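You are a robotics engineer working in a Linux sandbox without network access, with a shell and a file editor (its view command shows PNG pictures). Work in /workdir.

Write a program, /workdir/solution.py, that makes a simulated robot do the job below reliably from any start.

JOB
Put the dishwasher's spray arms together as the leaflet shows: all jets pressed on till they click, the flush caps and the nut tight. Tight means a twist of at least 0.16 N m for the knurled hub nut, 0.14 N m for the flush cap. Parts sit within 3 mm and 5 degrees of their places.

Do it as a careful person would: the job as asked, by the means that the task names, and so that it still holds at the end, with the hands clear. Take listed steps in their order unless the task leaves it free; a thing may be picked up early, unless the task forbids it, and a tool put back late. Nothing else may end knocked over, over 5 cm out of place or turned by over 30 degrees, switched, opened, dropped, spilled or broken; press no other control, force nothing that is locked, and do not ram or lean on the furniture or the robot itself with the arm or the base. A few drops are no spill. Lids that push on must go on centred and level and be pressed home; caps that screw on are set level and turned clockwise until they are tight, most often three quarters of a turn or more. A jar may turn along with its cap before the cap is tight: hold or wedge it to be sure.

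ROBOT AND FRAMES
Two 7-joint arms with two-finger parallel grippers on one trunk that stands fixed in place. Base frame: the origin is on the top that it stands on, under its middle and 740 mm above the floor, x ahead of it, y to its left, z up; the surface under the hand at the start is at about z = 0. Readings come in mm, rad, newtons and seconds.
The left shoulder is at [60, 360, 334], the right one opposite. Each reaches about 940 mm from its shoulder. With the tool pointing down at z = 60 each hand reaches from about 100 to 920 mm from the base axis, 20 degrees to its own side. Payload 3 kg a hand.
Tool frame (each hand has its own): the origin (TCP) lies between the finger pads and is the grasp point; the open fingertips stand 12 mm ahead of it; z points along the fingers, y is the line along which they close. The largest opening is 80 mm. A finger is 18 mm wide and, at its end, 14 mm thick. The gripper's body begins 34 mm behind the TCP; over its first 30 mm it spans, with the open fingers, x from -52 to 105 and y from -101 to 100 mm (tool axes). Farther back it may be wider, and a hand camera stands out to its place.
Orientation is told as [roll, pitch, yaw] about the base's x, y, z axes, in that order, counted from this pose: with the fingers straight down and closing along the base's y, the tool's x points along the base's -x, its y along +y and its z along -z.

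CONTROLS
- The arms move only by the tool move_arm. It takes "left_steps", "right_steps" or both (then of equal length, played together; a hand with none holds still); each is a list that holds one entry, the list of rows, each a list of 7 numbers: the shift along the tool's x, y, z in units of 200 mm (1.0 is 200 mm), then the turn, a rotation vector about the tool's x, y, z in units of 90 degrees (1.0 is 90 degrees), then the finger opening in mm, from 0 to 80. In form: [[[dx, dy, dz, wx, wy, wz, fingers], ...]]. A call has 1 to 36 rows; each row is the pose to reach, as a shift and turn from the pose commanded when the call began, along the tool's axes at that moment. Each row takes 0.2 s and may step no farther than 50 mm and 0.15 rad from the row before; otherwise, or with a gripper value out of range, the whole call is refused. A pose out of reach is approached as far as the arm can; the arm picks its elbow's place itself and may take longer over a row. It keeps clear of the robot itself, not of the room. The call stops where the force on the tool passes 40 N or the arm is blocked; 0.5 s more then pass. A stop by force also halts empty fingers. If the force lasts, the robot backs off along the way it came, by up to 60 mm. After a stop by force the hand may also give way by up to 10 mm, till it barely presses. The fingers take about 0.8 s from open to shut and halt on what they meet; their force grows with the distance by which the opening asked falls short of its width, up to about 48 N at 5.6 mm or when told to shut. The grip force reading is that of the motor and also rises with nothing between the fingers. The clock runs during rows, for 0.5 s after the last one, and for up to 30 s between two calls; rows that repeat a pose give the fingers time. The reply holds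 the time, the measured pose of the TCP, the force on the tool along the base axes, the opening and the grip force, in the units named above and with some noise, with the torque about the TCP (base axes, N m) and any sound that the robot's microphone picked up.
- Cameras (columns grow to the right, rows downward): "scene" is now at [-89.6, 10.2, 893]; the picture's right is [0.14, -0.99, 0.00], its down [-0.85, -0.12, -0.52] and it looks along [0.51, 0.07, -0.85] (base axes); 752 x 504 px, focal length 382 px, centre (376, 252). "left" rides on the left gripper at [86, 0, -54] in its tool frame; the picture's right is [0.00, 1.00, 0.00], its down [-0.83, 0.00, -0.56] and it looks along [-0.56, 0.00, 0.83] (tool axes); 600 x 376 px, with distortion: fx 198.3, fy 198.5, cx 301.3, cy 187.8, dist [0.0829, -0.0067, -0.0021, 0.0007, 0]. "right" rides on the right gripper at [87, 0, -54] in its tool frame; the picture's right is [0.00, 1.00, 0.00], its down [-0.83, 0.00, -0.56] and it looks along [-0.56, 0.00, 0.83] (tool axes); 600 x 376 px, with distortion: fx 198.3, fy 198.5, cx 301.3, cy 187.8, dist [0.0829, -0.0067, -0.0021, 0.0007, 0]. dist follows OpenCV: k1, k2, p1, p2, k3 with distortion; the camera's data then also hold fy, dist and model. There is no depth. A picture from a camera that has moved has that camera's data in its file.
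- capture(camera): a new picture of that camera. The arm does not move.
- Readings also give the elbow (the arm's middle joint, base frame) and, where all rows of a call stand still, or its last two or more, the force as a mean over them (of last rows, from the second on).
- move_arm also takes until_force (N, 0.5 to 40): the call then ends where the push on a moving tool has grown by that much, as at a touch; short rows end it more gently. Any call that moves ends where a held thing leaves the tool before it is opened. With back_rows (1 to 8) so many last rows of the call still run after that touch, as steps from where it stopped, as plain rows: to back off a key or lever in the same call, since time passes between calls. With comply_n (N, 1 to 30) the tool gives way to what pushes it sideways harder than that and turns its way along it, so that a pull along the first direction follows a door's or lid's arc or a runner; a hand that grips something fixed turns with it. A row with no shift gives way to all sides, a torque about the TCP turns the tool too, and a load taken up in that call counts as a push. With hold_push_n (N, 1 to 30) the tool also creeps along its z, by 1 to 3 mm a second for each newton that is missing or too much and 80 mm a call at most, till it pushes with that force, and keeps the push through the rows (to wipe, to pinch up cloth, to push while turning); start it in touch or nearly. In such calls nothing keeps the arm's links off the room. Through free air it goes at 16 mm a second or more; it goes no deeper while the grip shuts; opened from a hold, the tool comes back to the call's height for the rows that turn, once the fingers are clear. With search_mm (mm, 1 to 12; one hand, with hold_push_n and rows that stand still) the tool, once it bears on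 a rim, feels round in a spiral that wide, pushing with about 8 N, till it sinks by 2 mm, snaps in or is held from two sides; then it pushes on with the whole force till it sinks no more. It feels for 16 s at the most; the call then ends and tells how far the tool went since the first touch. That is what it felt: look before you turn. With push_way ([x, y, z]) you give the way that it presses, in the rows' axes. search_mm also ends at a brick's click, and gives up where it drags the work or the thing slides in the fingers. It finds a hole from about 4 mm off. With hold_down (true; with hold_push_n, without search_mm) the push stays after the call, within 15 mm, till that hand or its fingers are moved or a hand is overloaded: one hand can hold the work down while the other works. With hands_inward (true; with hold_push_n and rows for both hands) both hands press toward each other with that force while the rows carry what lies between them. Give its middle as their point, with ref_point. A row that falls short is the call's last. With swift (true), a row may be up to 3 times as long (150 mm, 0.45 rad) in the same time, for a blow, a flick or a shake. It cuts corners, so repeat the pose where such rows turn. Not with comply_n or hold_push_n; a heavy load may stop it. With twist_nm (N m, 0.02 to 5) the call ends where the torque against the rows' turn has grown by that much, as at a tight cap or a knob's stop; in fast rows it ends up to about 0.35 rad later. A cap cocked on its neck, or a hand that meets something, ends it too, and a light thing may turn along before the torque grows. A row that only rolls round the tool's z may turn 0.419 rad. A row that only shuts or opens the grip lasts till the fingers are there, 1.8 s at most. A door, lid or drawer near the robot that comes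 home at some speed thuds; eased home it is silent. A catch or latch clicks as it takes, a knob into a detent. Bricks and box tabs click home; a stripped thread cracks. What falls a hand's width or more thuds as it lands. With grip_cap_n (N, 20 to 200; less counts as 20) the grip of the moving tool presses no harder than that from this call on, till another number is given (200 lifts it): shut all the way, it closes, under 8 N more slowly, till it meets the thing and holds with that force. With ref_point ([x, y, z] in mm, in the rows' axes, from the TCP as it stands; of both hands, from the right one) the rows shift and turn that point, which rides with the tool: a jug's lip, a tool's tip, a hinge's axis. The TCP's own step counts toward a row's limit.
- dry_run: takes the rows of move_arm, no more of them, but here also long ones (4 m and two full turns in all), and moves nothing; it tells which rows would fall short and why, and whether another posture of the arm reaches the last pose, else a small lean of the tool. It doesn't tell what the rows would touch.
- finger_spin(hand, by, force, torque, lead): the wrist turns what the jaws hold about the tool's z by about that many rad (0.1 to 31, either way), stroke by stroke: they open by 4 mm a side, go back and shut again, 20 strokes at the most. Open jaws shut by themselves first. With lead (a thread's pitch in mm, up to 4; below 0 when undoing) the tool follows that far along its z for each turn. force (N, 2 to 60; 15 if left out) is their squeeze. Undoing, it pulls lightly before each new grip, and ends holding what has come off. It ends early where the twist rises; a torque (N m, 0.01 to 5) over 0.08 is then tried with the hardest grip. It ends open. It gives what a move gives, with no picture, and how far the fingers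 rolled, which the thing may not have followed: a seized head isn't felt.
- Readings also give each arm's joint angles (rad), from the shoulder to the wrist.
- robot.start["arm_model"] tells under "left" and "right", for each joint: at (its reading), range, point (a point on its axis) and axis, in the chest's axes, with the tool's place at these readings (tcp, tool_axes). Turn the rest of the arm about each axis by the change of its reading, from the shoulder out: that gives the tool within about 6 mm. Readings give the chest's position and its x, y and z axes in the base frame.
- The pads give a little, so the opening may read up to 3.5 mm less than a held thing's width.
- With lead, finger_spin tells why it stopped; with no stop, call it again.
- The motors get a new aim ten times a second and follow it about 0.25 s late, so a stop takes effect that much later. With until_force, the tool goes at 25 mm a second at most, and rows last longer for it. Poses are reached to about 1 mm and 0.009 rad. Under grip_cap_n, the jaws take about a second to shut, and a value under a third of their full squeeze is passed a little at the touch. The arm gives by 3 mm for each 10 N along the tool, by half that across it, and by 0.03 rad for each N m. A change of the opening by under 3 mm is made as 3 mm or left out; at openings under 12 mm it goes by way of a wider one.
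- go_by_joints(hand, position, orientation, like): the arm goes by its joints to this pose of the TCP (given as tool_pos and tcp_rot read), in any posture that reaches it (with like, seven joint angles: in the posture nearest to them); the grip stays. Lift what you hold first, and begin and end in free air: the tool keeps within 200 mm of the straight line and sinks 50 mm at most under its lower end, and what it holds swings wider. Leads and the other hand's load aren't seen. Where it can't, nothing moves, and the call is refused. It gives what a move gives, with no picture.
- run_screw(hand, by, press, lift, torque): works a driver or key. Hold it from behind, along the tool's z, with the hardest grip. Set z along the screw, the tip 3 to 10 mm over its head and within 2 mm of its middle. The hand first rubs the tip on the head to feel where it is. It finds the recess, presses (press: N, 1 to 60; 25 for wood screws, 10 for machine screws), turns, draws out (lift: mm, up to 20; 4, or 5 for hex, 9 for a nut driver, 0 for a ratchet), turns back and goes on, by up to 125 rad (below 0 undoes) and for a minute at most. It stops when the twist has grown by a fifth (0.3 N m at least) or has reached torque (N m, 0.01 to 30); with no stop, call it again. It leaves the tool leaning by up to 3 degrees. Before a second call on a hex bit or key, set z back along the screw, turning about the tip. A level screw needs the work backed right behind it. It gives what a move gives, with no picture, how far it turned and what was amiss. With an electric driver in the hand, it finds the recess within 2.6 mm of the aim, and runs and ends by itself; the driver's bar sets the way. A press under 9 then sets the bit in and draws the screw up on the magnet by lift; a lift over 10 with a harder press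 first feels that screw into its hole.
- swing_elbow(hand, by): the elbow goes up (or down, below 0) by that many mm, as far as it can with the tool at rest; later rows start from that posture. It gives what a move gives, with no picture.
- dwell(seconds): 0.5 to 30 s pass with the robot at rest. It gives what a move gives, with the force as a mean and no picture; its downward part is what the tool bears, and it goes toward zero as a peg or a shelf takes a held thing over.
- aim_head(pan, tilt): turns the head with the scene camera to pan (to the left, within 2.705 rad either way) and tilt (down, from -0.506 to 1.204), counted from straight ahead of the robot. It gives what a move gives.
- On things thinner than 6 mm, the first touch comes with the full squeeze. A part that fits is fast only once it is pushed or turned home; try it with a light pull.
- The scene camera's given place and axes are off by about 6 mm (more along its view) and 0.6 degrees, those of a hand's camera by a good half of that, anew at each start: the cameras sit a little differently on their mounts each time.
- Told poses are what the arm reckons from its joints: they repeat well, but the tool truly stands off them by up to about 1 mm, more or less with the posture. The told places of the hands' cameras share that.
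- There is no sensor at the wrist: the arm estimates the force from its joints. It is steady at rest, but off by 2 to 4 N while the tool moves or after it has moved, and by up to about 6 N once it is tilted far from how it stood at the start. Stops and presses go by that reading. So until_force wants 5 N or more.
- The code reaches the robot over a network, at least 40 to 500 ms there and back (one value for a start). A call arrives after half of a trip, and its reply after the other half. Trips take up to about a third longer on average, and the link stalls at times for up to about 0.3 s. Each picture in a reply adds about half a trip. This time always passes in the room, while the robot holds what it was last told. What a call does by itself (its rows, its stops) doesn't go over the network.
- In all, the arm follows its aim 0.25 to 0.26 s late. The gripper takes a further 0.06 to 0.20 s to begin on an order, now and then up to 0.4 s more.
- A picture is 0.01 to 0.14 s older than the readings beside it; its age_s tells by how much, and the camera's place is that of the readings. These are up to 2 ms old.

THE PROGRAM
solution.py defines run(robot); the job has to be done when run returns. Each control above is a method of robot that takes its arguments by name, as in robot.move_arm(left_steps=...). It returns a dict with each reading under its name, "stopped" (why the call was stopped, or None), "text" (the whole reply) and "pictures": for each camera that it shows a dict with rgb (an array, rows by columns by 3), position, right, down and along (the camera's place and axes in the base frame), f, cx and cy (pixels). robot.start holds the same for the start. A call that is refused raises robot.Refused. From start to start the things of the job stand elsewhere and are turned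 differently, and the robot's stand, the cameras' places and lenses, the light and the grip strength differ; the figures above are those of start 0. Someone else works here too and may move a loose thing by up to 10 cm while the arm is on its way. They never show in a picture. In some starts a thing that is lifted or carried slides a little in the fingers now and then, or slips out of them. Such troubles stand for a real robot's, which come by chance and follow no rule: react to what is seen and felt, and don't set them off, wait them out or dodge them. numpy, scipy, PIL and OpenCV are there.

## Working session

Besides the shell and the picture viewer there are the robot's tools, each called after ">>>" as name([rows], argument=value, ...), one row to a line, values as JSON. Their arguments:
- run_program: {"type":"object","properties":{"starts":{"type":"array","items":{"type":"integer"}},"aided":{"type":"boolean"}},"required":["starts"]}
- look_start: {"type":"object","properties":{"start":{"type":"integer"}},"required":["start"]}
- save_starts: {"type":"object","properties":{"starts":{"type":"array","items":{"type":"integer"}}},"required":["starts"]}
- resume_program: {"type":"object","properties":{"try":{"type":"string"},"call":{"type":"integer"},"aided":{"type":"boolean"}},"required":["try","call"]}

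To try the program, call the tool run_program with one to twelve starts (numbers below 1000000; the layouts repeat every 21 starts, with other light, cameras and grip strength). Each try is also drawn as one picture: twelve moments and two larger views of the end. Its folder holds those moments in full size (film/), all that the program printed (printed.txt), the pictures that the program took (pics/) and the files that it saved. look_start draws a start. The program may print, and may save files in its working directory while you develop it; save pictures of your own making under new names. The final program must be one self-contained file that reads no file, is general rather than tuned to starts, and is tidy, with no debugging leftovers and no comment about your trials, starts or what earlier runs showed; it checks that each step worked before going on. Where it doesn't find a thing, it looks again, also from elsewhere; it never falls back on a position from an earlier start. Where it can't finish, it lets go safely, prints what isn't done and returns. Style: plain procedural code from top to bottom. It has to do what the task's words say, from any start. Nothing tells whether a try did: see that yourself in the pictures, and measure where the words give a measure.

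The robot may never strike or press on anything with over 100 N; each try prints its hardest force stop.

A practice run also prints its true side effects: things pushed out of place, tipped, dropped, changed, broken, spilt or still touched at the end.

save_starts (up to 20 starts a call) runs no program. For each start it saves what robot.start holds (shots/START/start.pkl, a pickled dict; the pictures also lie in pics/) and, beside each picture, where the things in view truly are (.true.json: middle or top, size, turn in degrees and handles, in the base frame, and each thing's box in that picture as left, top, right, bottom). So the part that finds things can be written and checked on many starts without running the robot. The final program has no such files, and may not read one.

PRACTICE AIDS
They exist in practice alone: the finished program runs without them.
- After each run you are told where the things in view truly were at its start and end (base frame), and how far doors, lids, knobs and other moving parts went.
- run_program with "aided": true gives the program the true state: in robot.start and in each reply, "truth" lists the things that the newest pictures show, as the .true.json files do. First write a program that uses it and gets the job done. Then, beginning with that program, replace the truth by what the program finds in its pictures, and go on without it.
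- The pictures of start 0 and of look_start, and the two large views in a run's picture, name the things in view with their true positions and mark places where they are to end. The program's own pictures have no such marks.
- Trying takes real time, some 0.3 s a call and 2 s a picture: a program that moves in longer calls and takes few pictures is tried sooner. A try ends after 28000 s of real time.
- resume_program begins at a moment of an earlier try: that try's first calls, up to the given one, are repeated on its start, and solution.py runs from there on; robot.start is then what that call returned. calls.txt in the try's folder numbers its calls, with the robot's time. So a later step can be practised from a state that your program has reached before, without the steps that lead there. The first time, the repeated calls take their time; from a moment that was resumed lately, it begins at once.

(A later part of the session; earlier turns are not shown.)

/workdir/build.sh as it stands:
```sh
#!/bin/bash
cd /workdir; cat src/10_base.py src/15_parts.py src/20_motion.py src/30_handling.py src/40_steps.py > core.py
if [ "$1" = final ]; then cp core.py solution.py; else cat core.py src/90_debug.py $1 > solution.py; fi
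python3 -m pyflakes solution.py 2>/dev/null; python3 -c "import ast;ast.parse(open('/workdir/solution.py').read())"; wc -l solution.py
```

```bash
cd /workdir && cat src/40_steps.py src/90_debug.py mkres.py
```

```text
# ---------------------------------------------------------------- the steps of the leaflet

def press_jet_home(robot, kind, s, seat, shares):
    """Presses a jet onto its nipple: in the grip if it is held, and else or thereafter with the shut fingertips."""
    top, snapped = seat + size_of(kind)[1] * UP, False
    if state["left"]["load"]:
        slip_on(robot, "left", seat + UP, seat[2] + 7.5, 2.0)
        state["on"].add((kind, s))
        snapped = press(robot, "left", shares)
        let_go(robot, "left")
    if not snapped:
        if feel_top(robot, "left", top, 0) < -3:
            state["on"].discard((kind, s))
            raise Setback("there is no jet on the nipple")
        snapped = press(robot, "left", shares) or tool("left")[0][2] - TIP < top[2] + 0.4
        lift(robot, "left")
    if not snapped:
        raise Setback("the jet has not clicked")


def fit_blue_jet(robot, s):
    if ("blue jet", s) not in state["on"]:
        fetch(robot, "left", "blue jet")
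    pic, bores = locate_arm(robot, "left", s)
    if state["left"]["load"]:
        check_load(pic, "left")
    press_jet_home(robot, "blue jet", s, at_height(bores.get(s, along_arm(state["arm"], s)), BAR_TOP), {"left": 1.0})
    if s not in locate_arm(robot, "left", s)[1]:
        raise Setback("the jet is not seen on its nipple")


def put_on(robot, hand, kind, s, rest, entry):
    """Puts a part loosely on the neck or the hub at s, where its foot is to rest at that height."""
    height = size_of(kind)[1]
    if (kind, s) not in state["on"]:
        fetch(robot, hand, kind)
        pic, bores = locate_arm(robot, hand, s)
        check_load(pic, hand)
        seat = at_height(bores.get(s, along_arm(state["arm"], s)), rest + 1.0 * (height < 6))
        slip_on(robot, hand, seat, entry, 2.0, yaw=(state["arm"][2] - np.pi / 2) * (kind == "rinse arm"))
        state["on"].add((kind, s))
        let_go(robot, hand)
    locate_arm(robot, hand, s)
    excess = feel_top(robot, hand, along_arm(state["arm"], s, rest + height), 18)
    if excess < -2.5:
        state["on"].discard((kind, s))
    if abs(excess) > 1.8:
        raise Setback(f"its top is {excess:.1f} mm off the height it should have")
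    lift(robot, hand)


def twist_tight(robot, hand, rest):
    """Turns on in small steps till the twist, over its reading at rest, shows the thread's end. Tells whether it did."""
    most = 0.0
    for _ in range(16):
        most = max(most, twist(robot, hand, 0.07)[hand + "_torque"][2] - rest)
        if most > 0.48:
            break
    return most > 0.35


def tighten(robot, hand, kind, s, seat, lead, turns):
    """Screws a part down to its seat, stroke by stroke, while the other hand holds the wash arm."""
    part, height, stroke = PARTS[kind], size_of(kind)[1], 3.4
    park(robot, hand)
    hold_arm(robot, OTHER[hand])
    state[hand]["width"] = part["width"] + 11
    locate_arm(robot, hand, s)
    place, wound = along_arm(state["arm"], s, seat + 6 + TIP), np.array([2.9 if hand == "right" else 0.5, 0, 0])
    if lower(robot, hand, place, LEVEL) > 2:
        raise Setback("the fingers cannot get down beside it")
    settle(robot, hand, place, LEVEL)
    turned, resists, tight = 0.0, False, False
    while not tight:
        if turned > 2 * np.pi * (turns + 1.5):
            raise Setback("it turns without getting tight")
        twist(robot, hand, tool(hand)[1][0] - wound[0])
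        settle(robot, hand, place, wound)
        rest = state["reply"][hand + "_torque"][2]
        fingers(robot, hand, 0, grip_cap_n=200)
        if abs(opening(hand) - part["width"]) > 2.5:
            raise Setback("the grip missed it")
        if resists:
            tight, resists = twist_tight(robot, hand, rest), False
        else:
            resists = bool(twist(robot, hand, stroke, lead, twist_nm=0.4)["stopped"])
        turned += wound[0] - tool(hand)[1][0]
        fingers(robot, hand, part["width"] + 11)
    twist(robot, hand, tool(hand)[1][0])
    lift(robot, hand)
    excess = feel_top(robot, hand, at_height(place, seat + height), 18)
    if excess > 1.5:
        raise Setback(f"it is stuck {excess:.1f} mm over its seat")
    lift(robot, hand)
    let_go(robot, OTHER[hand])


def fit_rinse_jet(robot, kind, s):
    """The rinse arm rocks on its hub, so the right hand, slanted out of the way, backs its other end while the left one presses."""
    if (kind, s) not in state["on"]:
        fetch(robot, "left", kind)
    park(robot, "right")
    locate_arm(robot, "left", 0)
    rinse, far, slant = state["arm"] - [0, 0, np.pi / 2], -124 * np.sign(s), np.array([0, 0, 0.45])
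    nipple = along_arm(rinse, s, RINSE_TOP + (17 if (kind, s) in state["on"] else 7.5))
    travel(robot, "left", at_height(nipple, TRAVEL + 15))
    pic = look(robot, "left")
    bores = find_bores(pic, nipple, nipple[2], 8, NOZZLE if (kind, s) in state["on"] else BORE)
    if not bores:
        raise Setback("the nipple is not where it should be")
    if state["left"]["load"]:
        check_load(pic, "left")
    rinse[2] += (bores[0] - nipple) @ unit(rinse[2] + np.pi / 2) / s
    backing = along_arm(rinse, far + 2 * np.sign(far), RINSE_TOP + (17 if ("red jet", far) in state["on"] else 7.5)) + [0, 7.4, 17.2]
    state["right"]["width"] = 0
    try:
        go(robot, "right", backing + [0, 0, 25], slant, [(backing + [0, -250, 50], slant)])
        if lower(robot, "right", backing, slant) > 3:
            raise Setback("the right hand cannot get down on the rinse arm")
        press_jet_home(robot, kind, s, along_arm(rinse, s, RINSE_TOP), {"left": 1.0, "right": abs(s) / 126})
    finally:
        go(robot, "right", backing + [0, -250, 50], slant, [(at_height(tool("right")[0], backing[2] + 45), slant)])
    travel(robot, "left", at_height(nipple, TRAVEL + 15))
    if not sight(look(robot, "left"), kind, along_arm(rinse, s, RINSE_TOP), 4):
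        raise Setback("the jet is not seen on its nipple")


# ---------------------------------------------------------------- the job

def tidy_up(robot):
    """Sets down what the hands carry, lets go of the wash arm and gets both hands clear."""
    for _ in range(3):
        try:
            for hand in HANDS:
                lift(robot, hand) if state[hand]["load"] else let_go(robot, hand)
            for hand in HANDS:
                load = state[hand]["load"]
                if load:
                    park(robot, OTHER[hand])
                    set_down(robot, hand, free_spot() if "jet" in load["kind"] else load["home"])
            return
        except (Setback, robot.Refused) as trouble:
            print(f"while clearing the hands: {trouble}")


def attempt(robot, name, step, *details):
    """Does a step, starting it afresh after each setback. Tells whether it got done."""
    for _ in range(8):
        try:
            step(robot, *details)
            return True
        except (Setback, robot.Refused) as trouble:
            print(f"{name}: {trouble}")
            tidy_up(robot)
    return False


def plan():
    """The steps in the leaflet's order, as (name, function, its arguments)."""
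    steps = [(f"calibrate the {hand} camera", calibrate, hand) for hand in ("right", "left")]
    steps += [(f"press on the blue jet at {s} mm", fit_blue_jet, s) for s in WASH_NIPPLES]
    for hand, s in zip(("right", "left"), NECKS):
        steps += [(f"put on the {hand} flush cap", put_on, hand, "flush cap", s, 24.0, NECK_TOP),
                  (f"tighten the {hand} flush cap", tighten, hand, "flush cap", s, BAR_TOP, 2.0, 2.0)]
    steps += [(f"put on the {kind}", put_on, "right", kind, 0, rest, entry) for kind, rest, entry in
              (("hub seal", 28.0, SPINDLE_TOP), ("rinse arm", 32.0, SPINDLE_TOP), ("washer", 48.0, SPINDLE_TOP), ("hub nut", 60.0, STUD_TOP))]
    steps += [("tighten the hub nut", tighten, "right", "hub nut", 0, 52.0, 1.25, 6.4)]
    steps += [(f"press on the {kind} at {s} mm", fit_rinse_jet, kind, s) for kind, s in
              (("white jet", -72), ("white jet", 72), ("red jet", 124), ("red jet", -124))]
    return steps


def begin(robot):
    arm = spot_wash_arm(camera(robot.start["pictures"]["scene"]))
    state.update({"reply": robot.start, "arm": arm, "on": set(),
                  "last seen": {kind: (400, arm[1] + 340 * SIDE[part["side"]]) for kind, part in PARTS.items()}})
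    for hand in HANDS:
        state[hand] = {"width": 80, "mount": np.zeros(6), "rise": 0.0, "load": None, "holds arm": False}


def run(robot):
    begin(robot)
    steps = plan()
    while steps and attempt(robot, *steps[0]):
        steps.pop(0)
    attempt(robot, "clear the hands", lambda robot: [park(robot, hand) for hand in HANDS])
    print("Not done: " + "; ".join(step[0] for step in steps) if steps else "The spray arms are assembled.")


# ---- DEBUG (not part of the final program)
import pickle as _pickle, time as _time, traceback as _tb, copy as _copy
np.set_printoptions(suppress=True, precision=2, linewidth=220)
LOG = []; DBG = {'calls': 0, 'truth': None}
NAMES={"blue jet":"blue wash jet","red jet":"red rinse jet","white jet":"white rinse jet","flush cap":"flush cap","hub seal":"hub seal","washer":"bearing washer","hub nut":"knurled hub nut","rinse arm":"rinse arm"}
def _t(): return f"[{state['reply']['t']:7.1f} #{DBG['calls']}]"
def _short(v):
    if isinstance(v, dict): return '{..}' if 'rgb' in v or len(v) > 4 else str({k: _short(x) for k, x in v.items()})
    if isinstance(v, np.ndarray): return str(v.round(2))
    if isinstance(v, (list, tuple)): return '(' + ','.join(_short(x) for x in v) + ')'
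    if isinstance(v, float): return f'{v:.2f}'
    return '' if hasattr(v, 'move_arm') else str(v)
def _trace(name, post=None):
    f = globals()[name]
    def g(*a, **k):
        r = f(*a, **k)
        print(_t(), name, ' '.join(_short(x) for x in a)[:110], '->', _short(r)[:150], post(*a) if post else '')
        return r
    globals()[name] = g
def _hand(*a):
    h = [x for x in a if isinstance(x, str) and x in HANDS][0]; r = state['reply']
    return f"p={tool(h)[0].round(1)} F={r[h+'_wrist_force']} Tz={r[h+'_torque'][2]} w={opening(h)} gf={r[h+'_gripper_force']}"
for _n in ('lower', 'fingers', 'feel_top', 'press', 'twist_tight'): _trace(_n, _hand)
for _n in ('check_load', 'solve_mount', 'grasp'): _trace(_n)
_lc = look_closer
def look_closer(robot, hand, kind, sightings, foot):
    r = _lc(robot, hand, kind, sightings, foot); f, m = triangulate(kind, sightings); print(_t(), 'closer', kind, r, 'tri', f, round(m, 2)); return r
_trace('locate_arm', lambda *a: f"arm={state['arm'][:2].round(1)} {np.degrees(state['arm'][2]):.1f}")
class _Spy:
    def __init__(s, robot): s._r = robot; s.start = robot.start; s.Refused = robot.Refused
    def move_arm(s, **k):
        r = s._r.move_arm(**k); DBG['calls'] += 1
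        extra = {a: r.get(a) for a in ('stopped', 'heard') if r.get(a)}
        if 'search_mm' in k: extra['text'] = [l for l in r['text'].split('\n') if 'first touch' in l]
        if 'out of reach' in r['text']: extra['reach'] = [l for l in r['text'].split('\n') if 'out of reach' in l][0][30:] + str([r[h + '_joint angles'] for h in HANDS])
        if extra and not ('until_force' in k and 'as much as was asked' in str(r.get('stopped')) and not r.get('heard')):
            h = [h for h in HANDS if h + '_steps' in k][0]
            print(f"[{r['t']:7.1f} #{DBG['calls']}] EVENT", str(extra)[:420], r[h + '_tool_pos'], r[h + '_wrist_force'], r[h + '_gripper_width'])
        return r
    def swing_elbow(s, **k):
        j = state['reply'][k['hand'] + '_joint angles']; r = s._r.swing_elbow(**k); DBG['calls'] += 1
        print(f"[{r['t']:7.1f} #{DBG['calls']}] SWING", k['hand'], j, '->', r[k['hand'] + '_joint angles'], r[k['hand'] + '_tool_pos']); return r
    def capture(s, camera):
        r = s._r.capture(camera=camera); DBG['calls'] += 1; DBG['truth'] = r.get('truth')
        if camera in HANDS:
            p, a = tool(camera); st = state[camera]
            LOG.append(dict(hand=camera, place=p, angles=a, width=opening(camera), mount=st['mount'].copy(), dz=st['rise'], call=DBG['calls'], tag=DBG.get('step'), truth=r.get('truth'), load=st['load'], arm=state['arm'].copy(), on=set(state['on'])))
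            if st['load'] and r.get('truth'):
                c = [t for t in r['truth'] if t['name'] == NAMES[st['load']['kind']]]
                c = min(c, key=lambda t: np.linalg.norm(np.array(t['centre']) - p), default=None)
                if c: print(_t(), 'HELD', c['name'], 'true-assumed', (np.r_[c['centre'][:2], c['foot_top_z'][0]] - p - st['load']['offset']).round(1), 'tilt', c['tilt'])
        return r
    def __getattr__(s, n): return getattr(s._r, n)
_attempt = attempt
def attempt(robot, name, step, *details):
    DBG['step'] = name
    print(_t(), '=====', name, f'(cpu {_time.process_time():.0f})')
    SAVED[name] = (DBG['calls'], _copy.deepcopy({k: v for k, v in state.items() if k != 'reply'}))
    _pickle.dump(LOG, open('log.pkl', 'wb')); _pickle.dump(SAVED, open('saved.pkl', 'wb'))
    return _attempt(robot, name, step, *details)
SAVED = {}
_run = run
def run(robot):
    try: _run(_Spy(robot))
    except Exception: _tb.print_exc(); print(_tb.format_exc())
    _pickle.dump(LOG, open('log.pkl', 'wb'))
"""usage: mkres.py RUN 'step name' [extra.py]  -> builds solution.py that restores the state saved at that step"""
import sys,pickle,base64,subprocess
run,name=sys.argv[1:3]
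S=pickle.load(open(f'runs/{run}/saved.pkl','rb'))
name=[k for k in S if name in k][0]
call,st=S[name]
txt=f'''
import base64 as _b
_ST=_pickle.loads(_b.b64decode({base64.b64encode(pickle.dumps(st))!r}))
_begin=begin
def begin(robot):
    state.update(_ST); state['reply']=robot.start; DBG['calls']={call}
    if 'after_restore' in globals(): after_restore(robot)
_plan=plan
def plan():
    p=_plan(); k=[s[0] for s in p].index({name!r}); return p[k:][:globals().get('NSTEPS',99)]
'''
if len(sys.argv)>3: txt+=open(sys.argv[3]).read()
open('/tmp/res.py','w').write(txt)
subprocess.run(['./build.sh','/tmp/res.py'])
print(run,name,'call',call)
```

```bash
cd /workdir && python3 mkres.py 014_start1 "tighten the hub nut"
```

```text
1033 solution.py
014_start1 tighten the hub nut call 508
```

>>> resume_program(try="014_start1", call=508, aided=true)

```text
start 1: the program ran to its end; ended at 1353 s after 389 calls; force stops 0; side effects: none; picture: runs/017_start1/film.png
truly, at the start (base frame, mm): wash arm middle [452.0, 33.0, 34.0], turned 89.0 degrees; hub seal middle [376.0, -363.0, 14.0], turned -88.0 degrees; rinse arm middle [485.0, -282.0, 15.0], turned -88.0 degrees; bearing washer middle [430.0, -361.0, 14.0], turned -88.0 degrees; knurled hub nut middle [488.0, -358.0, 11.0], turned -88.0 degrees; blue wash jet middle [325.0, 410.0, 13.0], turned -90.0 degrees; blue wash jet middle [551.0, 155.0, 9.0], turned -118.0 degrees; blue wash jet middle [383.0, 410.0, 13.0], turned -90.0 degrees; blue wash jet middle [549.0, 225.0, 9.0], turned 117.0 degrees; blue wash jet middle [440.0, 410.0, 13.0], turned -90.0 degrees; blue wash jet middle [414.0, 303.0, 13.0], turned 108.0 degrees; flush cap middle [548.0, -356.0, 11.0], turned -88.0 degrees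; flush cap middle [606.0, -354.0, 11.0], turned -88.0 degrees; red rinse jet middle [498.0, 410.0, 13.0], turned -90.0 degrees; white rinse jet middle [411.0, 349.0, 13.0], turned -4.0 degrees; white rinse jet middle [555.0, 410.0, 13.0], turned -90.0 degrees
truly, at the end (base frame, mm): wash arm middle [446.0, 35.0, 34.0], turned 89.0 degrees; hub seal middle [446.0, 35.0, 30.0], turned -87.0 degrees; rinse arm middle [447.0, 35.0, 43.0], turned -91.0 degrees; bearing washer middle [447.0, 35.0, 50.0], turned -89.0 degrees; knurled hub nut middle [446.0, 35.0, 59.0], turned -86.0 degrees; blue wash jet middle [444.0, -77.0, 29.0], turned -90.0 degrees; blue wash jet middle [449.0, 189.0, 29.0], turned -118.0 degrees; blue wash jet middle [443.0, -119.0, 29.0], turned -90.0 degrees; blue wash jet middle [449.0, 147.0, 29.0], turned 117.0 degrees; blue wash jet middle [448.0, 105.0, 29.0], turned -90.0 degrees; blue wash jet middle [445.0, -35.0, 29.0], turned 113.0 degrees; flush cap middle [442.0, -173.0, 27.0], turned -88.0 degrees; flush cap middle [450.0, 243.0, 27.0], turned -87.0 degrees; red rinse jet middle [499.0, 410.0, 13.0], turned -89.0 degrees; white rinse jet middle [375.0, 36.0, 56.0], turned -3.0 degrees; white rinse jet middle [519.0, 34.0, 56.0], turned -89.0 degrees
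.1 ] [0. 0. 0.] -> -0.20 p=[570.6  34.5  74.9] F=[-1.2, 0.0, 0.9] Tz=0.0 w=17.5 gf=45.1
[ 1278.7 #856] HELD red rinse jet true-assumed [-71.1 376.8 -54. ] tilt 0
press on the red jet at 124 mm: the wash arm is no longer where it was seen
[ 1292.1 #861] lower  left [ 334.68 -104.29   27.1 ] [0. 0. 0.] -> 0.00 p=[ 334.6 -104.5   27.1] F=[0.3, 1.1, 1.4] Tz=-0.11 w=17.5 gf=44.6
[ 1294.0 #862] lower  left [ 334.68 -104.29   15.6 ] [0. 0. 0.] -> 1.40 p=[ 334.9 -104.4   17. ] F=[-1.5, 1.0, 4.0] Tz=0.2 w=17.5 gf=45.4
[ 1295.2 #863] fingers  left 25.50 -> None p=[ 334.9 -104.3   15.8] F=[-0.7, 0.1, 1.0] Tz=-0.19 w=25.5 gf=0.0
[ 1301.4 #870] closer red jet [ 334.42 -103.96    0.  ] tri [ 333.72 -104.06    0.93] 0.13
[ 1305.1 #871] lower  left [ 334.42 -103.96   37.4 ] [0. 0. 0.] -> 0.10 p=[ 334.6 -104.4   37.5] F=[-1.1, -0.3, 1.2] Tz=0.11 w=25.5 gf=0.1
[ 1306.1 #873] closer red jet [ 334.42 -103.96    0.  ] tri [ 333.76 -104.02    0.86] 0.13
[ 1308.6 #874] lower  left [ 334.42 -103.96   16.9 ] [0. 0. 0.] -> 0.00 p=[ 334.2 -104.1   16.9] F=[-1.3, 0.8, 0.3] Tz=-0.22 w=25.5 gf=0.2
[ 1309.8 #875] fingers  left 0 -> None p=[ 334.2 -104.1   17.1] F=[-1.3, 0.8, 0.6] Tz=-0.22 w=17.5 gf=45.1
[ 1309.8 #875] grasp  left red jet [ 334.42 -103.96    0.  ] [ 334.42 -103.96   16.9 ] [0. 0. 0.] -> True 
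[ 1313.4 #878] HELD red rinse jet true-assumed [ 52.9 374.5 -88.5] tilt 0
[ 1313.4 #878] locate_arm  left 0 -> ({..},{..}) arm=[446.3  35.4] 89.2
[ 1316.4 #880] HELD red rinse jet true-assumed [ -70.1  377.1 -104.4] tilt 0
[ 1316.4 #880] check_load {..} left -> [0.66 0.8 ] 
[ 1322.4 #882] lower  right [320.27  44.62  72.7 ] [0.   0.   0.45] -> 0.30 p=[320.4  44.   73. ] F=[-0.9, -1.3, -1.2] Tz=-0.1 w=0.0 gf=34.5
[ 1325.5 #883] lower  left [570.02  32.78  75.1 ] [0. 0. 0.] -> 0.30 p=[570.1  33.5  75.4] F=[-2.0, 0.0, 1.6] Tz=-0.21 w=17.5 gf=44.1
[ 1330.2 #888] HELD red rinse jet true-assumed [-70.7 375.7 -53.9] tilt 0
press on the red jet at 124 mm: the wash arm is no longer where it was seen
[ 1344.1 #893] lower  left [ 334.1 -105.4   27.1] [0. 0. 0.] -> 0.10 p=[ 333.5 -106.1   27.2] F=[-0.7, 0.7, 1.1] Tz=0.01 w=17.5 gf=45.3
[ 1346.1 #894] lower  left [ 334.1 -105.4   15.6] [0. 0. 0.] -> 1.40 p=[ 334.7 -105.2   17. ] F=[-0.5, 1.1, 4.5] Tz=0.14 w=17.5 gf=45.0
[ 1347.2 #895] fingers  left 25.50 -> None p=[ 334.3 -104.7   15.4] F=[-0.2, 0.2, 1.2] Tz=-0.08 w=25.5 gf=0.0
[ 1348.6 #896] ===== clear the hands (cpu 7)
Not done: press on the red jet at 124 mm; press on the red jet at -124 mm
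```

```bash
cd /workdir && cut -c1-230 runs/017_start1/printed.txt | head -190
```

```text
[  755.5 #508] ===== tighten the hub nut (cpu 1)
[  756.7 #509] SWING right [2.77, -0.92, -1.937, 2.129, -1.121, 0.967, 1.491] -> [2.847, -0.785, -2.039, 2.143, -0.984, 0.855, 1.426] [447.2, 34.0, 109.2]
[  761.2 #511] SWING left [-0.817, -0.93, 0.77, 3.005, 0.71, 1.031, -0.703] -> [-0.658, -0.841, 0.59, 3.025, 0.539, 0.939, -0.576] [329.6, 412.5, 219.5]
[  763.5 #513] locate_arm  left 208 -> ({..},{70: '[448.34 104.08  37.  ]', 112: '[448.95 146.26  37.  ]', 154: '[449.61 188.44  37.  ]'}) arm=[447.3  34.3] 89.1
[  770.0 #515] lower  left [450.41 242.25  52.  ] [-1.59  0.    0.  ] -> 0.50 p=[450.7 242.2  52.5] F=[-1.5, 0.2, 1.3] Tz=-0.11 w=55.7 gf=0.1
[  772.6 #516] lower  left [450.41 242.25  15.4 ] [-1.59  0.    0.  ] -> 0.10 p=[450.5 242.3  15.5] F=[-1.0, 0.4, 1.5] Tz=0.03 w=55.7 gf=0.0
[  774.4 #517] fingers  left 0 -> None p=[450.4 242.5  15.6] F=[-1.4, 0.9, 1.6] Tz=0.0 w=38.4 gf=44.7
[  776.6 #518] SWING right [1.091, -1.049, -1.122, 2.822, -0.99, 1.213, 0.789] -> [0.211, -0.538, -0.187, 2.904, -0.14, 0.775, 0.155] [383.7, -344.1, 221.1]
[  779.8 #520] locate_arm  right 0 -> ({..},{..}) arm=[447.5  34.7] 89.3
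[  783.0 #521] lower  right [447.5   34.67  70.4 ] [0. 0. 0.] -> 0.10 p=[447.1  34.   70.5] F=[-2.7, -1.2, 0.3] Tz=-0.05 w=44.1 gf=0.2
[  791.3 #528] fingers  right 0 -> None p=[447.6  34.   70. ] F=[-0.2, -1.4, -0.3] Tz=0.09 w=32.5 gf=45.0
[  795.3 #530] fingers  right 43.70 -> None p=[447.5  34.9  69.4] F=[-1.8, -1.8, -0.6] Tz=-0.07 w=43.3 gf=0.0
[  803.3 #536] fingers  right 0 -> None p=[447.3  34.4  70. ] F=[-2.0, -3.4, -0.4] Tz=-0.04 w=33.2 gf=45.0
[  807.8 #538] fingers  right 43.70 -> None p=[448.   33.8  69.5] F=[-0.3, 0.9, 0.9] Tz=-0.11 w=43.1 gf=0.0
[  813.4 #542] fingers  right 0 -> None p=[447.7  34.   70.3] F=[-0.6, -3.1, -0.6] Tz=0.0 w=32.5 gf=45.0
[  817.5 #544] fingers  right 43.70 -> None p=[448.2  34.   69.8] F=[0.2, -0.1, -0.6] Tz=0.04 w=43.5 gf=0.0
[  823.6 #548] fingers  right 0 -> None p=[447.2  34.   70.5] F=[-2.1, -1.8, 2.5] Tz=0.08 w=33.2 gf=44.9
[  827.5 #550] fingers  right 43.70 -> None p=[447.9  34.5  69.8] F=[-0.2, 0.4, 1.6] Tz=-0.03 w=43.3 gf=0.0
[  832.6 #553] fingers  right 0 -> None p=[447.4  34.1  70.5] F=[-1.0, -3.3, 0.2] Tz=-0.04 w=32.5 gf=44.7
[  836.7 #555] fingers  right 43.70 -> None p=[448.1  35.   70. ] F=[-2.5, -2.3, 1.4] Tz=-0.03 w=43.3 gf=0.0
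[  844.9 #561] fingers  right 0 -> None p=[448.2  34.   70.3] F=[-0.9, -5.0, 0.6] Tz=-0.13 w=33.2 gf=44.7
[  848.9 #563] fingers  right 43.70 -> None p=[448.3  34.1  70. ] F=[0.0, -1.0, -0.2] Tz=-0.03 w=44.3 gf=0.0
[  853.3 #565] fingers  right 0 -> None p=[447.8  34.   69.2] F=[0.5, -3.4, 0.4] Tz=-0.02 w=32.5 gf=44.6
[  857.0 #567] fingers  right 43.70 -> None p=[447.5  34.5  69.2] F=[-0.1, -2.1, 0.0] Tz=-0.12 w=43.3 gf=0.1
[  862.3 #570] fingers  right 0 -> None p=[447.3  34.2  70.1] F=[0.0, -2.5, 0.1] Tz=0.01 w=33.2 gf=44.9
[  866.0 #572] fingers  right 43.70 -> None p=[447.9  34.7  70. ] F=[0.3, -1.3, -1.2] Tz=-0.13 w=43.1 gf=0.1
[  870.7 #575] fingers  right 0 -> None p=[447.3  34.5  69.8] F=[1.3, -4.6, 1.4] Tz=0.02 w=32.5 gf=44.8
[  874.8 #577] fingers  right 43.70 -> None p=[447.8  33.4  69.3] F=[-2.3, -1.8, 0.8] Tz=0.01 w=43.3 gf=0.0
[  879.6 #580] fingers  right 0 -> None p=[448.   33.9  70.4] F=[0.6, -2.9, 2.4] Tz=0.01 w=33.2 gf=44.5
[  883.4 #582] fingers  right 43.70 -> None p=[447.9  34.8  69.7] F=[-1.8, -2.1, -0.7] Tz=-0.01 w=44.3 gf=0.0
[  890.1 #587] fingers  right 0 -> None p=[447.2  34.2  69.5] F=[-1.9, -4.1, -0.5] Tz=-0.05 w=32.5 gf=45.2
[  894.3 #589] fingers  right 43.70 -> None p=[447.2  34.5  70. ] F=[1.3, -1.2, 1.3] Tz=-0.16 w=43.3 gf=0.0
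[  899.5 #592] fingers  right 0 -> None p=[447.5  33.9  70.7] F=[-1.5, -4.0, -0.2] Tz=-0.01 w=33.2 gf=45.0
[  900.8 #593] EVENT {'stopped': 'stopped in row 3 (right hand): the torque grew by the amount asked; the commanded pose is now the measured one'} [446.7, 33.8, 69.9] [-0.7, 0.7, 0.3] 33.2
[  902.0 #594] fingers  right 43.70 -> None p=[446.8  33.8  69.9] F=[-0.2, 1.0, 0.5] Tz=-0.09 w=44.3 gf=0.1
[  908.7 #600] fingers  right 0 -> None p=[447.7  33.8  70.8] F=[-0.4, -0.4, 1.6] Tz=0.06 w=33.1 gf=44.7
[  916.2 #608] twist_tight  right 0.06 -> True p=[447.   34.   70.5] F=[-0.6, -2.2, 0.3] Tz=0.67 w=32.5 gf=41.5
[  917.4 #609] fingers  right 43.70 -> None p=[447.3  34.   70.8] F=[-0.1, -0.7, 0.2] Tz=0.01 w=43.5 gf=0.0
[  922.4 #612] lower  right [447.5   34.67  84.4 ] [0. 0. 0.] -> -0.50 p=[447.8  34.6  83.9] F=[-0.3, -0.4, 0.9] Tz=0.05 w=17.5 gf=0.1
[  924.8 #613] lower  right [447.5   34.67  74.4 ] [0. 0. 0.] -> 3.90 p=[448.2  34.8  78.3] F=[-1.0, 0.5, 1.1] Tz=0.05 w=17.5 gf=0.0
[  924.8 #613] feel_top  right [447.5   34.67  66.  ] 18 -> -0.10 p=[448.2  34.8  78.3] F=[-1.0, 0.5, 1.1] Tz=0.05 w=17.5 gf=0.0
[  927.5 #615] fingers  left 46.40 -> None p=[450.6 243.8  15. ] F=[-1.6, 0.2, -0.4] Tz=0.04 w=46.4 gf=0.1
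[  930.8 #616] ===== press on the white jet at -72 mm (cpu 2)
[  936.4 #618] SWING left [-0.937, 0.18, 1.143, 2.688, -0.415, 0.408, 0.583] -> [-0.375, 0.08, 0.639, 2.704, -0.124, 0.375, 0.374] [450.6, 243.8, 110.0]
[  941.1 #624] closer white jet [412.23 346.92   4.  ] tri [412.17 346.87   3.87] 0.22
[  944.6 #625] lower  left [412.23 346.92  41.4 ] [0. 0. 0.] -> 0.70 p=[412.1 347.2  42.1] F=[-0.7, 0.7, 0.1] Tz=0.06 w=26.2 gf=0.1
[  944.6 #626] closer white jet [412.23 346.92   4.  ] tri [411.72 346.93   4.62] 0.28
[  947.4 #627] lower  left [412.23 346.92  20.9 ] [0. 0. 0.] -> -0.20 p=[412.9 346.5  20.7] F=[-1.4, 0.2, 0.9] Tz=-0.14 w=26.2 gf=0.1
[  948.6 #628] fingers  left 0 -> None p=[413.2 346.6  20.5] F=[-1.9, -0.4, 0.9] Tz=-0.03 w=17.3 gf=44.9
[  948.6 #628] grasp  left white jet [412.23 346.92   4.  ] [412.23 346.92  20.9 ] [0. 0. 0.] -> True 
[  953.2 #631] HELD white rinse jet true-assumed [-0.  -0.4  0.2] tilt 0
[  953.2 #631] locate_arm  left 0 -> ({..},{..}) arm=[445.8  35.7] 89.2
[  955.0 #632] SWING left [-0.03, 0.36, 0.684, 2.361, -0.442, 0.539, 1.005] -> [0.134, 0.319, 0.529, 2.37, -0.321, 0.517, 0.922] [447.8, 35.4, 109.2]
[  957.0 #634] HELD white rinse jet true-assumed [ 0.5 -0.1  0.3] tilt 0
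[  957.0 #634] check_load {..} left -> [1.64 0.55] 
[  963.9 #636] lower  right [571.79  40.68  72.7 ] [0.   0.   0.45] -> 0.30 p=[571.4  41.2  73. ] F=[-1.9, -2.1, -0.9] Tz=-0.22 w=0.0 gf=34.9
[  967.1 #637] lower  left [374.79  36.47  74.5 ] [0. 0. 0.] -> -0.30 p=[374.4  36.7  74.2] F=[-1.3, 0.6, 0.4] Tz=-0.22 w=17.3 gf=44.6
[  971.1 #642] HELD white rinse jet true-assumed [ 0.1 -1.1 -0.1] tilt 0
[  973.3 #643] lower  left [374.79  36.47  65.5 ] [0. 0. 0.] -> 0.40 p=[374.9  36.1  65.9] F=[-1.4, 1.0, 0.6] Tz=-0.01 w=17.3 gf=44.8
[  979.1 #649] EVENT {'heard': 'snap'} [375.3, 35.4, 63.4] [-7.7, 3.9, 27.1] 17.3
[  980.0 #650] press  left {'left': '1.00', 'right': '0.57'} -> True p=[374.7  37.   64.5] F=[-0.3, -0.1, 0.7] Tz=-0.21 w=17.3 gf=45.0
[  981.2 #651] fingers  left 25.30 -> None p=[374.5  36.7  65.3] F=[-0.9, 0.1, 1.0] Tz=-0.31 w=25.3 gf=0.1
[  985.6 #655] ===== press on the white jet at 72 mm (cpu 3)
[  989.2 #657] SWING left [0.154, 0.143, 0.621, 2.559, -0.188, 0.478, 0.942] -> [0.152, 0.141, 0.62, 2.559, -0.188, 0.478, 0.942] [374.3, 36.6, 125.0]
[  998.9 #667] closer white jet [556.03 408.7    4.  ] tri [555.79 408.78   4.11] 0.22
[ 1002.5 #668] lower  left [556.03 408.7   41.4 ] [0. 0. 0.] -> 0.90 p=[556.8 408.2  42.3] F=[-1.2, 0.9, 0.9] Tz=-0.17 w=25.3 gf=0.1
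[ 1006.3 #673] closer white jet [556.03 408.7    4.  ] tri [555.58 408.76   4.5 ] 0.26
[ 1008.9 #674] lower  left [556.03 408.7   20.9 ] [0. 0. 0.] -> -0.30 p=[556.  408.   20.6] F=[-0.1, 0.8, 2.3] Tz=-0.03 w=25.3 gf=0.0
[ 1010.0 #675] fingers  left 0 -> None p=[556.1 408.   20.7] F=[-0.2, 0.2, 2.1] Tz=0.08 w=17.3 gf=44.6
[ 1010.0 #675] grasp  left white jet [556.03 408.7    4.  ] [556.03 408.7   20.9 ] [0. 0. 0.] -> True 
[ 1014.6 #678] HELD white rinse jet true-assumed [-0.3  0.5 -0.4] tilt 0
[ 1014.6 #678] locate_arm  left 0 -> ({..},{..}) arm=[446.1  35.4] 89.2
[ 1017.1 #680] HELD white rinse jet true-assumed [0.5 0.1 0.2] tilt 0
[ 1017.1 #680] check_load {..} left -> [1.32 0.74] 
[ 1023.6 #682] lower  right [320.07  44.74  72.7 ] [0.   0.   0.45] -> 0.00 p=[320.7  44.9  72.7] F=[-0.6, 0.6, -1.1] Tz=-0.08 w=0.0 gf=35.0
[ 1027.1 #683] lower  left [518.12  33.57  74.7 ] [0. 0. 0.] -> -0.10 p=[518.5  33.6  74.6] F=[-0.8, 1.0, 1.6] Tz=0.02 w=17.3 gf=45.1
[ 1028.0 #685] HELD white rinse jet true-assumed [ 0.3 -1.4 -0. ] tilt 1
[ 1030.2 #686] lower  left [518.12  33.57  65.7 ] [0. 0. 0.] -> -0.10 p=[518.   33.4  65.6] F=[-0.2, 0.8, 1.2] Tz=-0.01 w=17.3 gf=45.3
[ 1033.0 #689] EVENT {'heard': 'snap'} [518.3, 33.0, 64.2] [-5.1, 1.1, 12.7] 17.3
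[ 1034.7 #690] press  left {'left': '1.00', 'right': '0.57'} -> True p=[518.7  33.8  65.7] F=[-0.3, 0.2, -2.6] Tz=-0.24 w=17.3 gf=44.6
[ 1035.9 #691] fingers  left 25.30 -> None p=[518.5  33.8  66.8] F=[-1.1, -0.3, -0.6] Tz=-0.14 w=25.3 gf=0.1
[ 1040.5 #695] ===== press on the red jet at 124 mm (cpu 3)
[ 1049.9 #702] closer red jet [484.16 312.41   4.  ] tri [484.03 312.5    4.25] 0.11
[ 1053.5 #703] lower  left [484.16 312.41  41.4 ] [0. 0. 0.] -> 0.30 p=[484.  311.9  41.7] F=[0.1, 0.4, 1.1] Tz=-0.04 w=25.3 gf=0.0
[ 1057.2 #708] closer red jet [484.16 312.41   4.  ] tri [484.12 312.48   4.13] 0.14
[ 1061.5 #710] lower  left [484.16 312.41  20.9 ] [0. 0. 0.] -> 3.40 p=[484.5 312.4  24.3] F=[-1.7, -0.8, 2.8] Tz=-0.05 w=25.3 gf=0.1
[ 1063.6 #712] fingers  left 0 -> None p=[484.8 313.3  24.6] F=[-0.4, -0.7, 2.1] Tz=-0.16 w=16.7 gf=45.3
[ 1063.6 #712] grasp  left red jet [484.16 312.41   4.  ] [484.16 312.41  20.9 ] [0. 0. 0.] -> True 
[ 1067.5 #715] HELD red rinse jet true-assumed [ 54.8 374.5 -84.9] tilt 0
[ 1067.5 #715] locate_arm  left 0 -> ({..},{..}) arm=[446.3  35.6] 89.3
[ 1069.6 #717] HELD red rinse jet true-assumed [ -71.4  376.2 -100.1] tilt 0
press on the red jet at 124 mm: the red jet has slid in the fingers None
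[ 1076.9 #719] lower  left [ 335.11 -104.4    30.6 ] [0. 0. 0.] -> -0.50 p=[ 335.3 -104.6   30.1] F=[-0.8, -0.3, 2.0] Tz=-0.15 w=16.7 gf=45.3
[ 1078.8 #720] lower  left [ 335.11 -104.4    19.1 ] [0. 0. 0.] -> 1.60 p=[ 335.5 -104.9   20.7] F=[-1.4, 2.2, 3.1] Tz=-0.04 w=16.7 gf=44.8
[ 1080.0 #721] fingers  left 24.70 -> None p=[ 335.6 -105.    18.8] F=[0.0, -0.1, 1.5] Tz=-0.1 w=24.9 gf=0.1
[ 1084.2 #725] SWING left [0.393, 0.374, 0.632, 2.244, -0.382, 0.63, 1.3] -> [0.571, 0.333, 0.456, 2.25, -0.262, 0.609, 1.216] [334.5, -105.3, 130.1]
[ 1086.9 #729] closer red jet [ 335.92 -104.88    0.  ] tri [ 335.09 -104.95    0.97] 0.17
[ 1090.6 #730] lower  left [ 335.92 -104.88   37.4 ] [0. 0. 0.] -> -0.10 p=[ 336.1 -104.8   37.3] F=[-0.9, 0.4, 1.0] Tz=-0.07 w=24.9 gf=0.2
[ 1090.6 #731] closer red jet [ 335.92 -104.88    0.  ] tri [ 335.03 -104.89    1.11] 0.18
[ 1093.1 #732] lower  left [ 335.92 -104.88   16.9 ] [0. 0. 0.] -> 0.30 p=[ 335.6 -104.8   17.2] F=[-0.3, -0.6, 1.4] Tz=-0.08 w=24.9 gf=0.0
[ 1094.4 #733] fingers  left 0 -> None p=[ 335.7 -104.6   17.2] F=[-0.2, -0.5, 1.6] Tz=-0.08 w=17.5 gf=45.1
[ 1094.4 #733] grasp  left red jet [ 335.92 -104.88    0.  ] [ 335.92 -104.88   16.9 ] [0. 0. 0.] -> True 
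[ 1097.8 #736] HELD red rinse jet true-assumed [ 51.9 375.  -88.7] tilt 0
[ 1097.8 #736] locate_arm  left 0 -> ({..},{..}) arm=[446.3  35.2] 89.2
[ 1100.7 #738] HELD red rinse jet true-assumed [ -71.2  377.4 -104.7] tilt 0
[ 1100.7 #738] check_load {..} left -> [0.36 0.29] 
[ 1106.2 #740] lower  right [320.27  44.36  72.7 ] [0.   0.   0.45] -> 0.40 p=[320.6  44.3  73.1] F=[1.1, -0.1, 1.6] Tz=-0.02 w=0.0 gf=34.8
[ 1109.3 #741] lower  left [570.03  33.17  75.2 ] [0. 0. 0.] -> 0.70 p=[570.3  33.1  75.9] F=[-0.7, -0.5, 1.3] Tz=0.06 w=17.5 gf=45.2
[ 1109.3 #742] HELD red rinse jet true-assumed [-71.5 376.6 -54.7] tilt 0
press on the red jet at 124 mm: the wash arm is no longer where it was seen
[ 1123.2 #747] lower  left [ 334.19 -105.08   27.2 ] [0. 0. 0.] -> -0.30 p=[ 334.6 -104.7   26.9] F=[-1.0, 0.0, 1.7] Tz=-0.01 w=17.5 gf=45.3
[ 1125.2 #748] lower  left [ 334.19 -105.08   15.7 ] [0. 0. 0.] -> 1.30 p=[ 334.6 -104.7   17. ] F=[-1.6, 0.6, 3.6] Tz=-0.1 w=17.5 gf=44.8
[ 1126.4 #749] fingers  left 25.50 -> None p=[ 334.4 -104.6   15.9] F=[-1.2, 0.1, 0.9] Tz=-0.17 w=25.5 gf=0.1
[ 1131.9 #756] closer red jet [ 334.85 -104.22   -0.  ] tri [ 334.16 -104.32    0.66] 0.33
[ 1135.7 #757] lower  left [ 334.85 -104.22   37.4 ] [0. 0. 0.] -> 0.30 p=[ 334.3 -104.1   37.7] F=[-0.3, 1.0, 1.1] Tz=0.1 w=25.5 gf=0.0
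[ 1139.4 #762] closer red jet [ 334.85 -104.22   -0.  ] tri [ 334.18 -104.17    0.65] 0.35
[ 1142.0 #763] lower  left [ 334.85 -104.22   16.9 ] [0. 0. 0.] -> -1.10 p=[ 334.3 -103.6   15.8] F=[-1.5, 0.3, 1.4] Tz=-0.14 w=25.5 gf=0.0
[ 1143.3 #764] fingers  left 0 -> None p=[ 335.  -103.7   16.2] F=[-1.5, 0.1, 1.4] Tz=-0.01 w=17.5 gf=45.1
[ 1143.3 #764] grasp  left red jet [ 334.85 -104.22   -0.  ] [ 334.85 -104.22   16.9 ] [0. 0. 0.] -> True 
[ 1146.6 #767] HELD red rinse jet true-assumed [ 52.9 375.3 -89. ] tilt 0
[ 1146.6 #767] locate_arm  left 0 -> ({..},{..}) arm=[446.2  35.4] 89.2
[ 1148.7 #769] HELD red rinse jet true-assumed [ -71.2  376.6 -105.3] tilt 0
[ 1148.7 #769] check_load {..} left -> [0.37 0.3 ] 
[ 1154.2 #771] lower  right [320.18  44.74  72.7 ] [0.   0.   0.45] -> 0.20 p=[320.4  45.2  72.9] F=[1.1, -1.1, -0.1] Tz=-0.09 w=0.0 gf=35.3
[ 1157.3 #772] lower  left [570.3   33.17  74.2 ] [0. 0. 0.] -> -0.40 p=[570.5  32.6  73.8] F=[-0.6, -0.2, 1.9] Tz=0.0 w=17.5 gf=44.8
[ 1159.2 #775] HELD red rinse jet true-assumed [-71.1 376.7 -53.2] tilt 0
press on the red jet at 124 mm: the wash arm is no longer where it was seen
[ 1172.8 #780] lower  left [ 334.42 -104.9    26.2 ] [0. 0. 0.] -> 0.50 p=[ 334.7 -105.    26.7] F=[-0.3, 1.4, 0.8] Tz=0.1 w=17.5 gf=44.9
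[ 1175.0 #781] lower  left [ 334.42 -104.9    14.7 ] [0. 0. 0.] -> 1.50 p=[ 334.3 -104.8   16.2] F=[-0.3, 0.4, 4.6] Tz=-0.02 w=17.5 gf=45.2
[ 1176.6 #782] fingers  left 25.50 -> None p=[ 334.3 -104.4   14.6] F=[-0.3, -0.3, 1.5] Tz=-0.02 w=25.5 gf=0.1
[ 1182.8 #789] closer red jet [ 333.48 -104.48    0.  ] tri [ 332.95 -104.55    0.56] 0.3
[ 1186.5 #790] lower  left [ 333.48 -104.48   37.4 ] [0. 0. 0.] -> 0.10 p=[ 333.3 -104.3   37.5] F=[-0.3, 0.2, 0.5] Tz=-0.21 w=25.5 gf=0.0
[ 1186.5 #791] closer red jet [ 333.48 -104.48    0.  ] tri [ 332.9  -104.49    0.68] 0.3
[ 1189.1 #792] lower  left [ 333.48 -104.48   16.9 ] [0. 0. 0.] -> -0.70 p=[ 333.4 -104.7   16.2] F=[-1.4, 0.5, 1.1] Tz=0.0 w=25.5 gf=0.1
[ 1190.2 #793] fingers  left 0 -> None p=[ 333.5 -104.7   16.9] F=[-1.0, 0.6, 0.0] Tz=0.0 w=17.5 gf=44.8
[ 1190.2 #793] grasp  left red jet [ 333.48 -104.48    0.  ] [ 333.48 -104.48   16.9 ] [0. 0. 0.] -> True 
[ 1193.5 #796] HELD red rinse jet true-assumed [ 52.  375.3 -90. ] tilt 0
[ 1193.5 #796] locate_arm  left 0 -> ({..},{..}) arm=[446.2  35.3] 89.2
[ 1195.7 #798] HELD red rinse jet true-assumed [ -71.3  376.1 -103.5] tilt 0
press on the red jet at 124 mm: the red jet has slid in the fingers None
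[ 1203.2 #800] lower  left [ 334.32 -104.66   26.9 ] [0. 0. 0.] -> 0.50 p=[ 334.9 -105.1   27.4] F=[-0.5, 0.6, -0.2] Tz=-0.15 w=17.5 gf=44.5
[ 1205.6 #801] lower  left [ 334.32 -104.66   15.4 ] [0. 0. 0.] -> 1.50 p=[ 334.6 -104.6   16.9] F=[-0.2, 0.1, 0.9] Tz=0.02 w=17.5 gf=44.9
[ 1207.2 #802] fingers  left 25.50 -> None p=[ 334.6 -104.6   16.9] F=[-0.3, -0.1, 0.5] Tz=0.02 w=25.5 gf=0.0
[ 1212.8 #809] closer red jet [ 334.64 -104.05    0.  ] tri [ 333.67 -104.24    1.11] 0.39
[ 1216.5 #810] lower  left [ 334.64 -104.05   37.4 ] [0. 0. 0.] -> 0.10 p=[ 334.5 -104.3   37.5] F=[-0.4, 0.2, 1.8] Tz=-0.08 w=25.5 gf=0.1
[ 1216.5 #811] closer red jet [ 334.64 -104.05    0.  ] tri [ 333.77 -104.17    0.92] 0.4
[ 1219.0 #812] lower  left [ 334.64 -104.05   16.9 ] [0. 0. 0.] -> -0.10 p=[ 334.6 -103.9   16.8] F=[-0.1, -0.6, 0.2] Tz=0.05 w=25.5 gf=0.1
[ 1220.3 #813] fingers  left 0 -> None p=[ 334.6 -103.9   16.7] F=[0.0, -0.6, 0.2] Tz=0.05 w=17.5 gf=45.2
[ 1220.3 #813] grasp  left red jet [ 334.64 -104.05    0.  ] [ 334.64 -104.05   16.9 ] [0. 0. 0.] -> True 
[ 1223.6 #816] HELD red rinse jet true-assumed [ 51.8 375.1 -89. ] tilt 0
[ 1223.6 #816] locate_arm  left 0 -> ({..},{..}) arm=[446.5  35.4] 89.2
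[ 1225.7 #818] HELD red rinse jet true-assumed [ -71.4  376.8 -104.4] tilt 0
press on the red jet at 124 mm: the red jet has slid in the fingers None
[ 1233.2 #820] lower  left [ 334.53 -104.55   26.7 ] [0. 0. 0.] -> -0.30 p=[ 335.3 -104.2   26.4] F=[-0.7, 0.9, 0.8] Tz=0.06 w=17.5 gf=45.1
[ 1235.1 #821] lower  left [ 334.53 -104.55   15.2 ] [0. 0. 0.] -> 1.60 p=[ 334.7 -104.4   16.8] F=[-0.9, 0.5, 1.6] Tz=0.0 w=17.5 gf=45.0
[ 1236.2 #822] fingers  left 25.50 -> None p=[ 334.6 -104.2   15.5] F=[-0.2, 0.2, -0.2] Tz=-0.02 w=25.5 gf=0.0
[ 1242.0 #829] closer red jet [ 331.73 -103.64    4.  ] tri [ 332.38 -103.87    2.82] 0.41
[ 1245.5 #830] lower  left [ 331.73 -103.64   41.4 ] [0. 0. 0.] -> -0.40 p=[ 331.8 -103.4   41. ] F=[-0.5, 0.3, 1.5] Tz=-0.09 w=25.5 gf=0.1
press on the red jet at 124 mm: the red jet is no longer where it was seen
[ 1252.3 #838] closer red jet [ 334.29 -103.77    0.  ] tri [ 334.44 -103.88   -0.32] 0.11
[ 1256.0 #839] lower  left [ 334.29 -103.77   37.4 ] [0. 0. 0.] -> 0.10 p=[ 334.2 -103.4   37.5] F=[-0.1, -0.1, 1.1] Tz=0.05 w=25.5 gf=0.1
[ 1259.8 #844] closer red jet [ 334.29 -103.77    0.  ] tri [ 334.03 -103.98    0.43] 0.2
[ 1262.3 #845] lower  left [ 334.29 -103.77   16.9 ] [0. 0. 0.] -> 0.10 p=[ 334.6 -104.3   17. ] F=[-1.5, 0.8, 0.7] Tz=0.17 w=25.5 gf=0.1
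[ 1263.7 #846] fingers  left 0 -> None p=[ 334.7 -104.3   17.1] F=[-1.4, 0.7, 1.0] Tz=0.17 w=17.5 gf=45.2
[ 1263.7 #846] grasp  left red jet [ 334.29 -103.77    0.  ] [ 334.29 -103.77   16.9 ] [0. 0. 0.] -> True 
[ 1266.9 #849] HELD red rinse jet true-assumed [ 52.8 374.6 -88.9] tilt 0
[ 1266.9 #849] locate_arm  left 0 -> ({..},{..}) arm=[446.2  35.4] 89.2
[ 1269.0 #851] HELD red rinse jet true-assumed [ -71.6  376.5 -104.3] tilt 0
[ 1269.0 #851] check_load {..} left -> [ 0.35 -0.28] 
[ 1274.6 #853] lower  right [320.2   44.76  72.7 ] [0.   0.   0.45] -> 0.50 p=[320.   44.6  73.2] F=[0.4, 0.8, -0.4] Tz=0.06 w=0.0 gf=35.1
[ 1277.7 #854] lower  left [570.57  33.78  75.1 ] [0. 0. 0.] -> -0.20 p=[570.6  34.5  74.9] F=[-1.2, 0.0, 0.9] Tz=0.0 w=17.5 gf=45.1
[ 1278.7 #856] HELD red rinse jet true-assumed [-71.1 376.8 -54. ] tilt 0
press on the red jet at 124 mm: the wash arm is no longer where it was seen
[ 1292.1 #861] lower  left [ 334.68 -104.29   27.1 ] [0. 0. 0.] -> 0.00 p=[ 334.6 -104.5   27.1] F=[0.3, 1.1, 1.4] Tz=-0.11 w=17.5 gf=44.6
[ 1294.0 #862] lower  left [ 334.68 -104.29   15.6 ] [0. 0. 0.] -> 1.40 p=[ 334.9 -104.4   17. ] F=[-1.5, 1.0, 4.0] Tz=0.2 w=17.5 gf=45.4
[ 1295.2 #863] fingers  left 25.50 -> None p=[ 334.9 -104.3   15.8] F=[-0.7, 0.1, 1.0] Tz=-0.19 w=25.5 gf=0.0
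[ 1301.4 #870] closer red jet [ 334.42 -103.96    0.  ] tri [ 333.72 -104.06    0.93] 0.13
[ 1305.1 #871] lower  left [ 334.42 -103.96   37.4 ] [0. 0. 0.] -> 0.10 p=[ 334.6 -104.4   37.5] F=[-1.1, -0.3, 1.2] Tz=0.11 w=25.5 gf=0.1
[ 1306.1 #873] closer red jet [ 334.42 -103.96    0.  ] tri [ 333.76 -104.02    0.86] 0.13
[ 1308.6 #874] lower  left [ 334.42 -103.96   16.9 ] [0. 0. 0.] -> 0.00 p=[ 334.2 -104.1   16.9] F=[-1.3, 0.8, 0.3] Tz=-0.22 w=25.5 gf=0.2
[ 1309.8 #875] fingers  left 0 -> None p=[ 334.2 -104.1   17.1] F=[-1.3, 0.8, 0.6] Tz=-0.22 w=17.5 gf=45.1
[ 1309.8 #875] grasp  left red jet [ 334.42 -103.96    0.  ] [ 334.42 -103.96   16.9 ] [0. 0. 0.] -> True 
[ 1313.4 #878] HELD red rinse jet true-assumed [ 52.9 374.5 -88.5] tilt 0
[ 1313.4 #878] locate_arm  left 0 -> ({..},{..}) arm=[446.3  35.4] 89.2
[ 1316.4 #880] HELD red rinse jet true-assumed [ -70.1  377.1 -104.4] tilt 0
[ 1316.4 #880] check_load {..} left -> [0.66 0.8 ] 
[ 1322.4 #882] lower  right [320.27  44.62  72.7 ] [0.   0.   0.45] -> 0.30 p=[320.4  44.   73. ] F=[-0.9, -1.3, -1.2] Tz=-0.1 w=0.0 gf=34.5
[ 1325.5 #883] lower  left [570.02  32.78  75.1 ] [0. 0. 0.] -> 0.30 p=[570.1  33.5  75.4] F=[-2.0, 0.0, 1.6] Tz=-0.21 w=17.5 gf=44.1
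[ 1330.2 #888] HELD red rinse jet true-assumed [-70.7 375.7 -53.9] tilt 0
press on the red jet at 124 mm: the wash arm is no longer where it was seen
```

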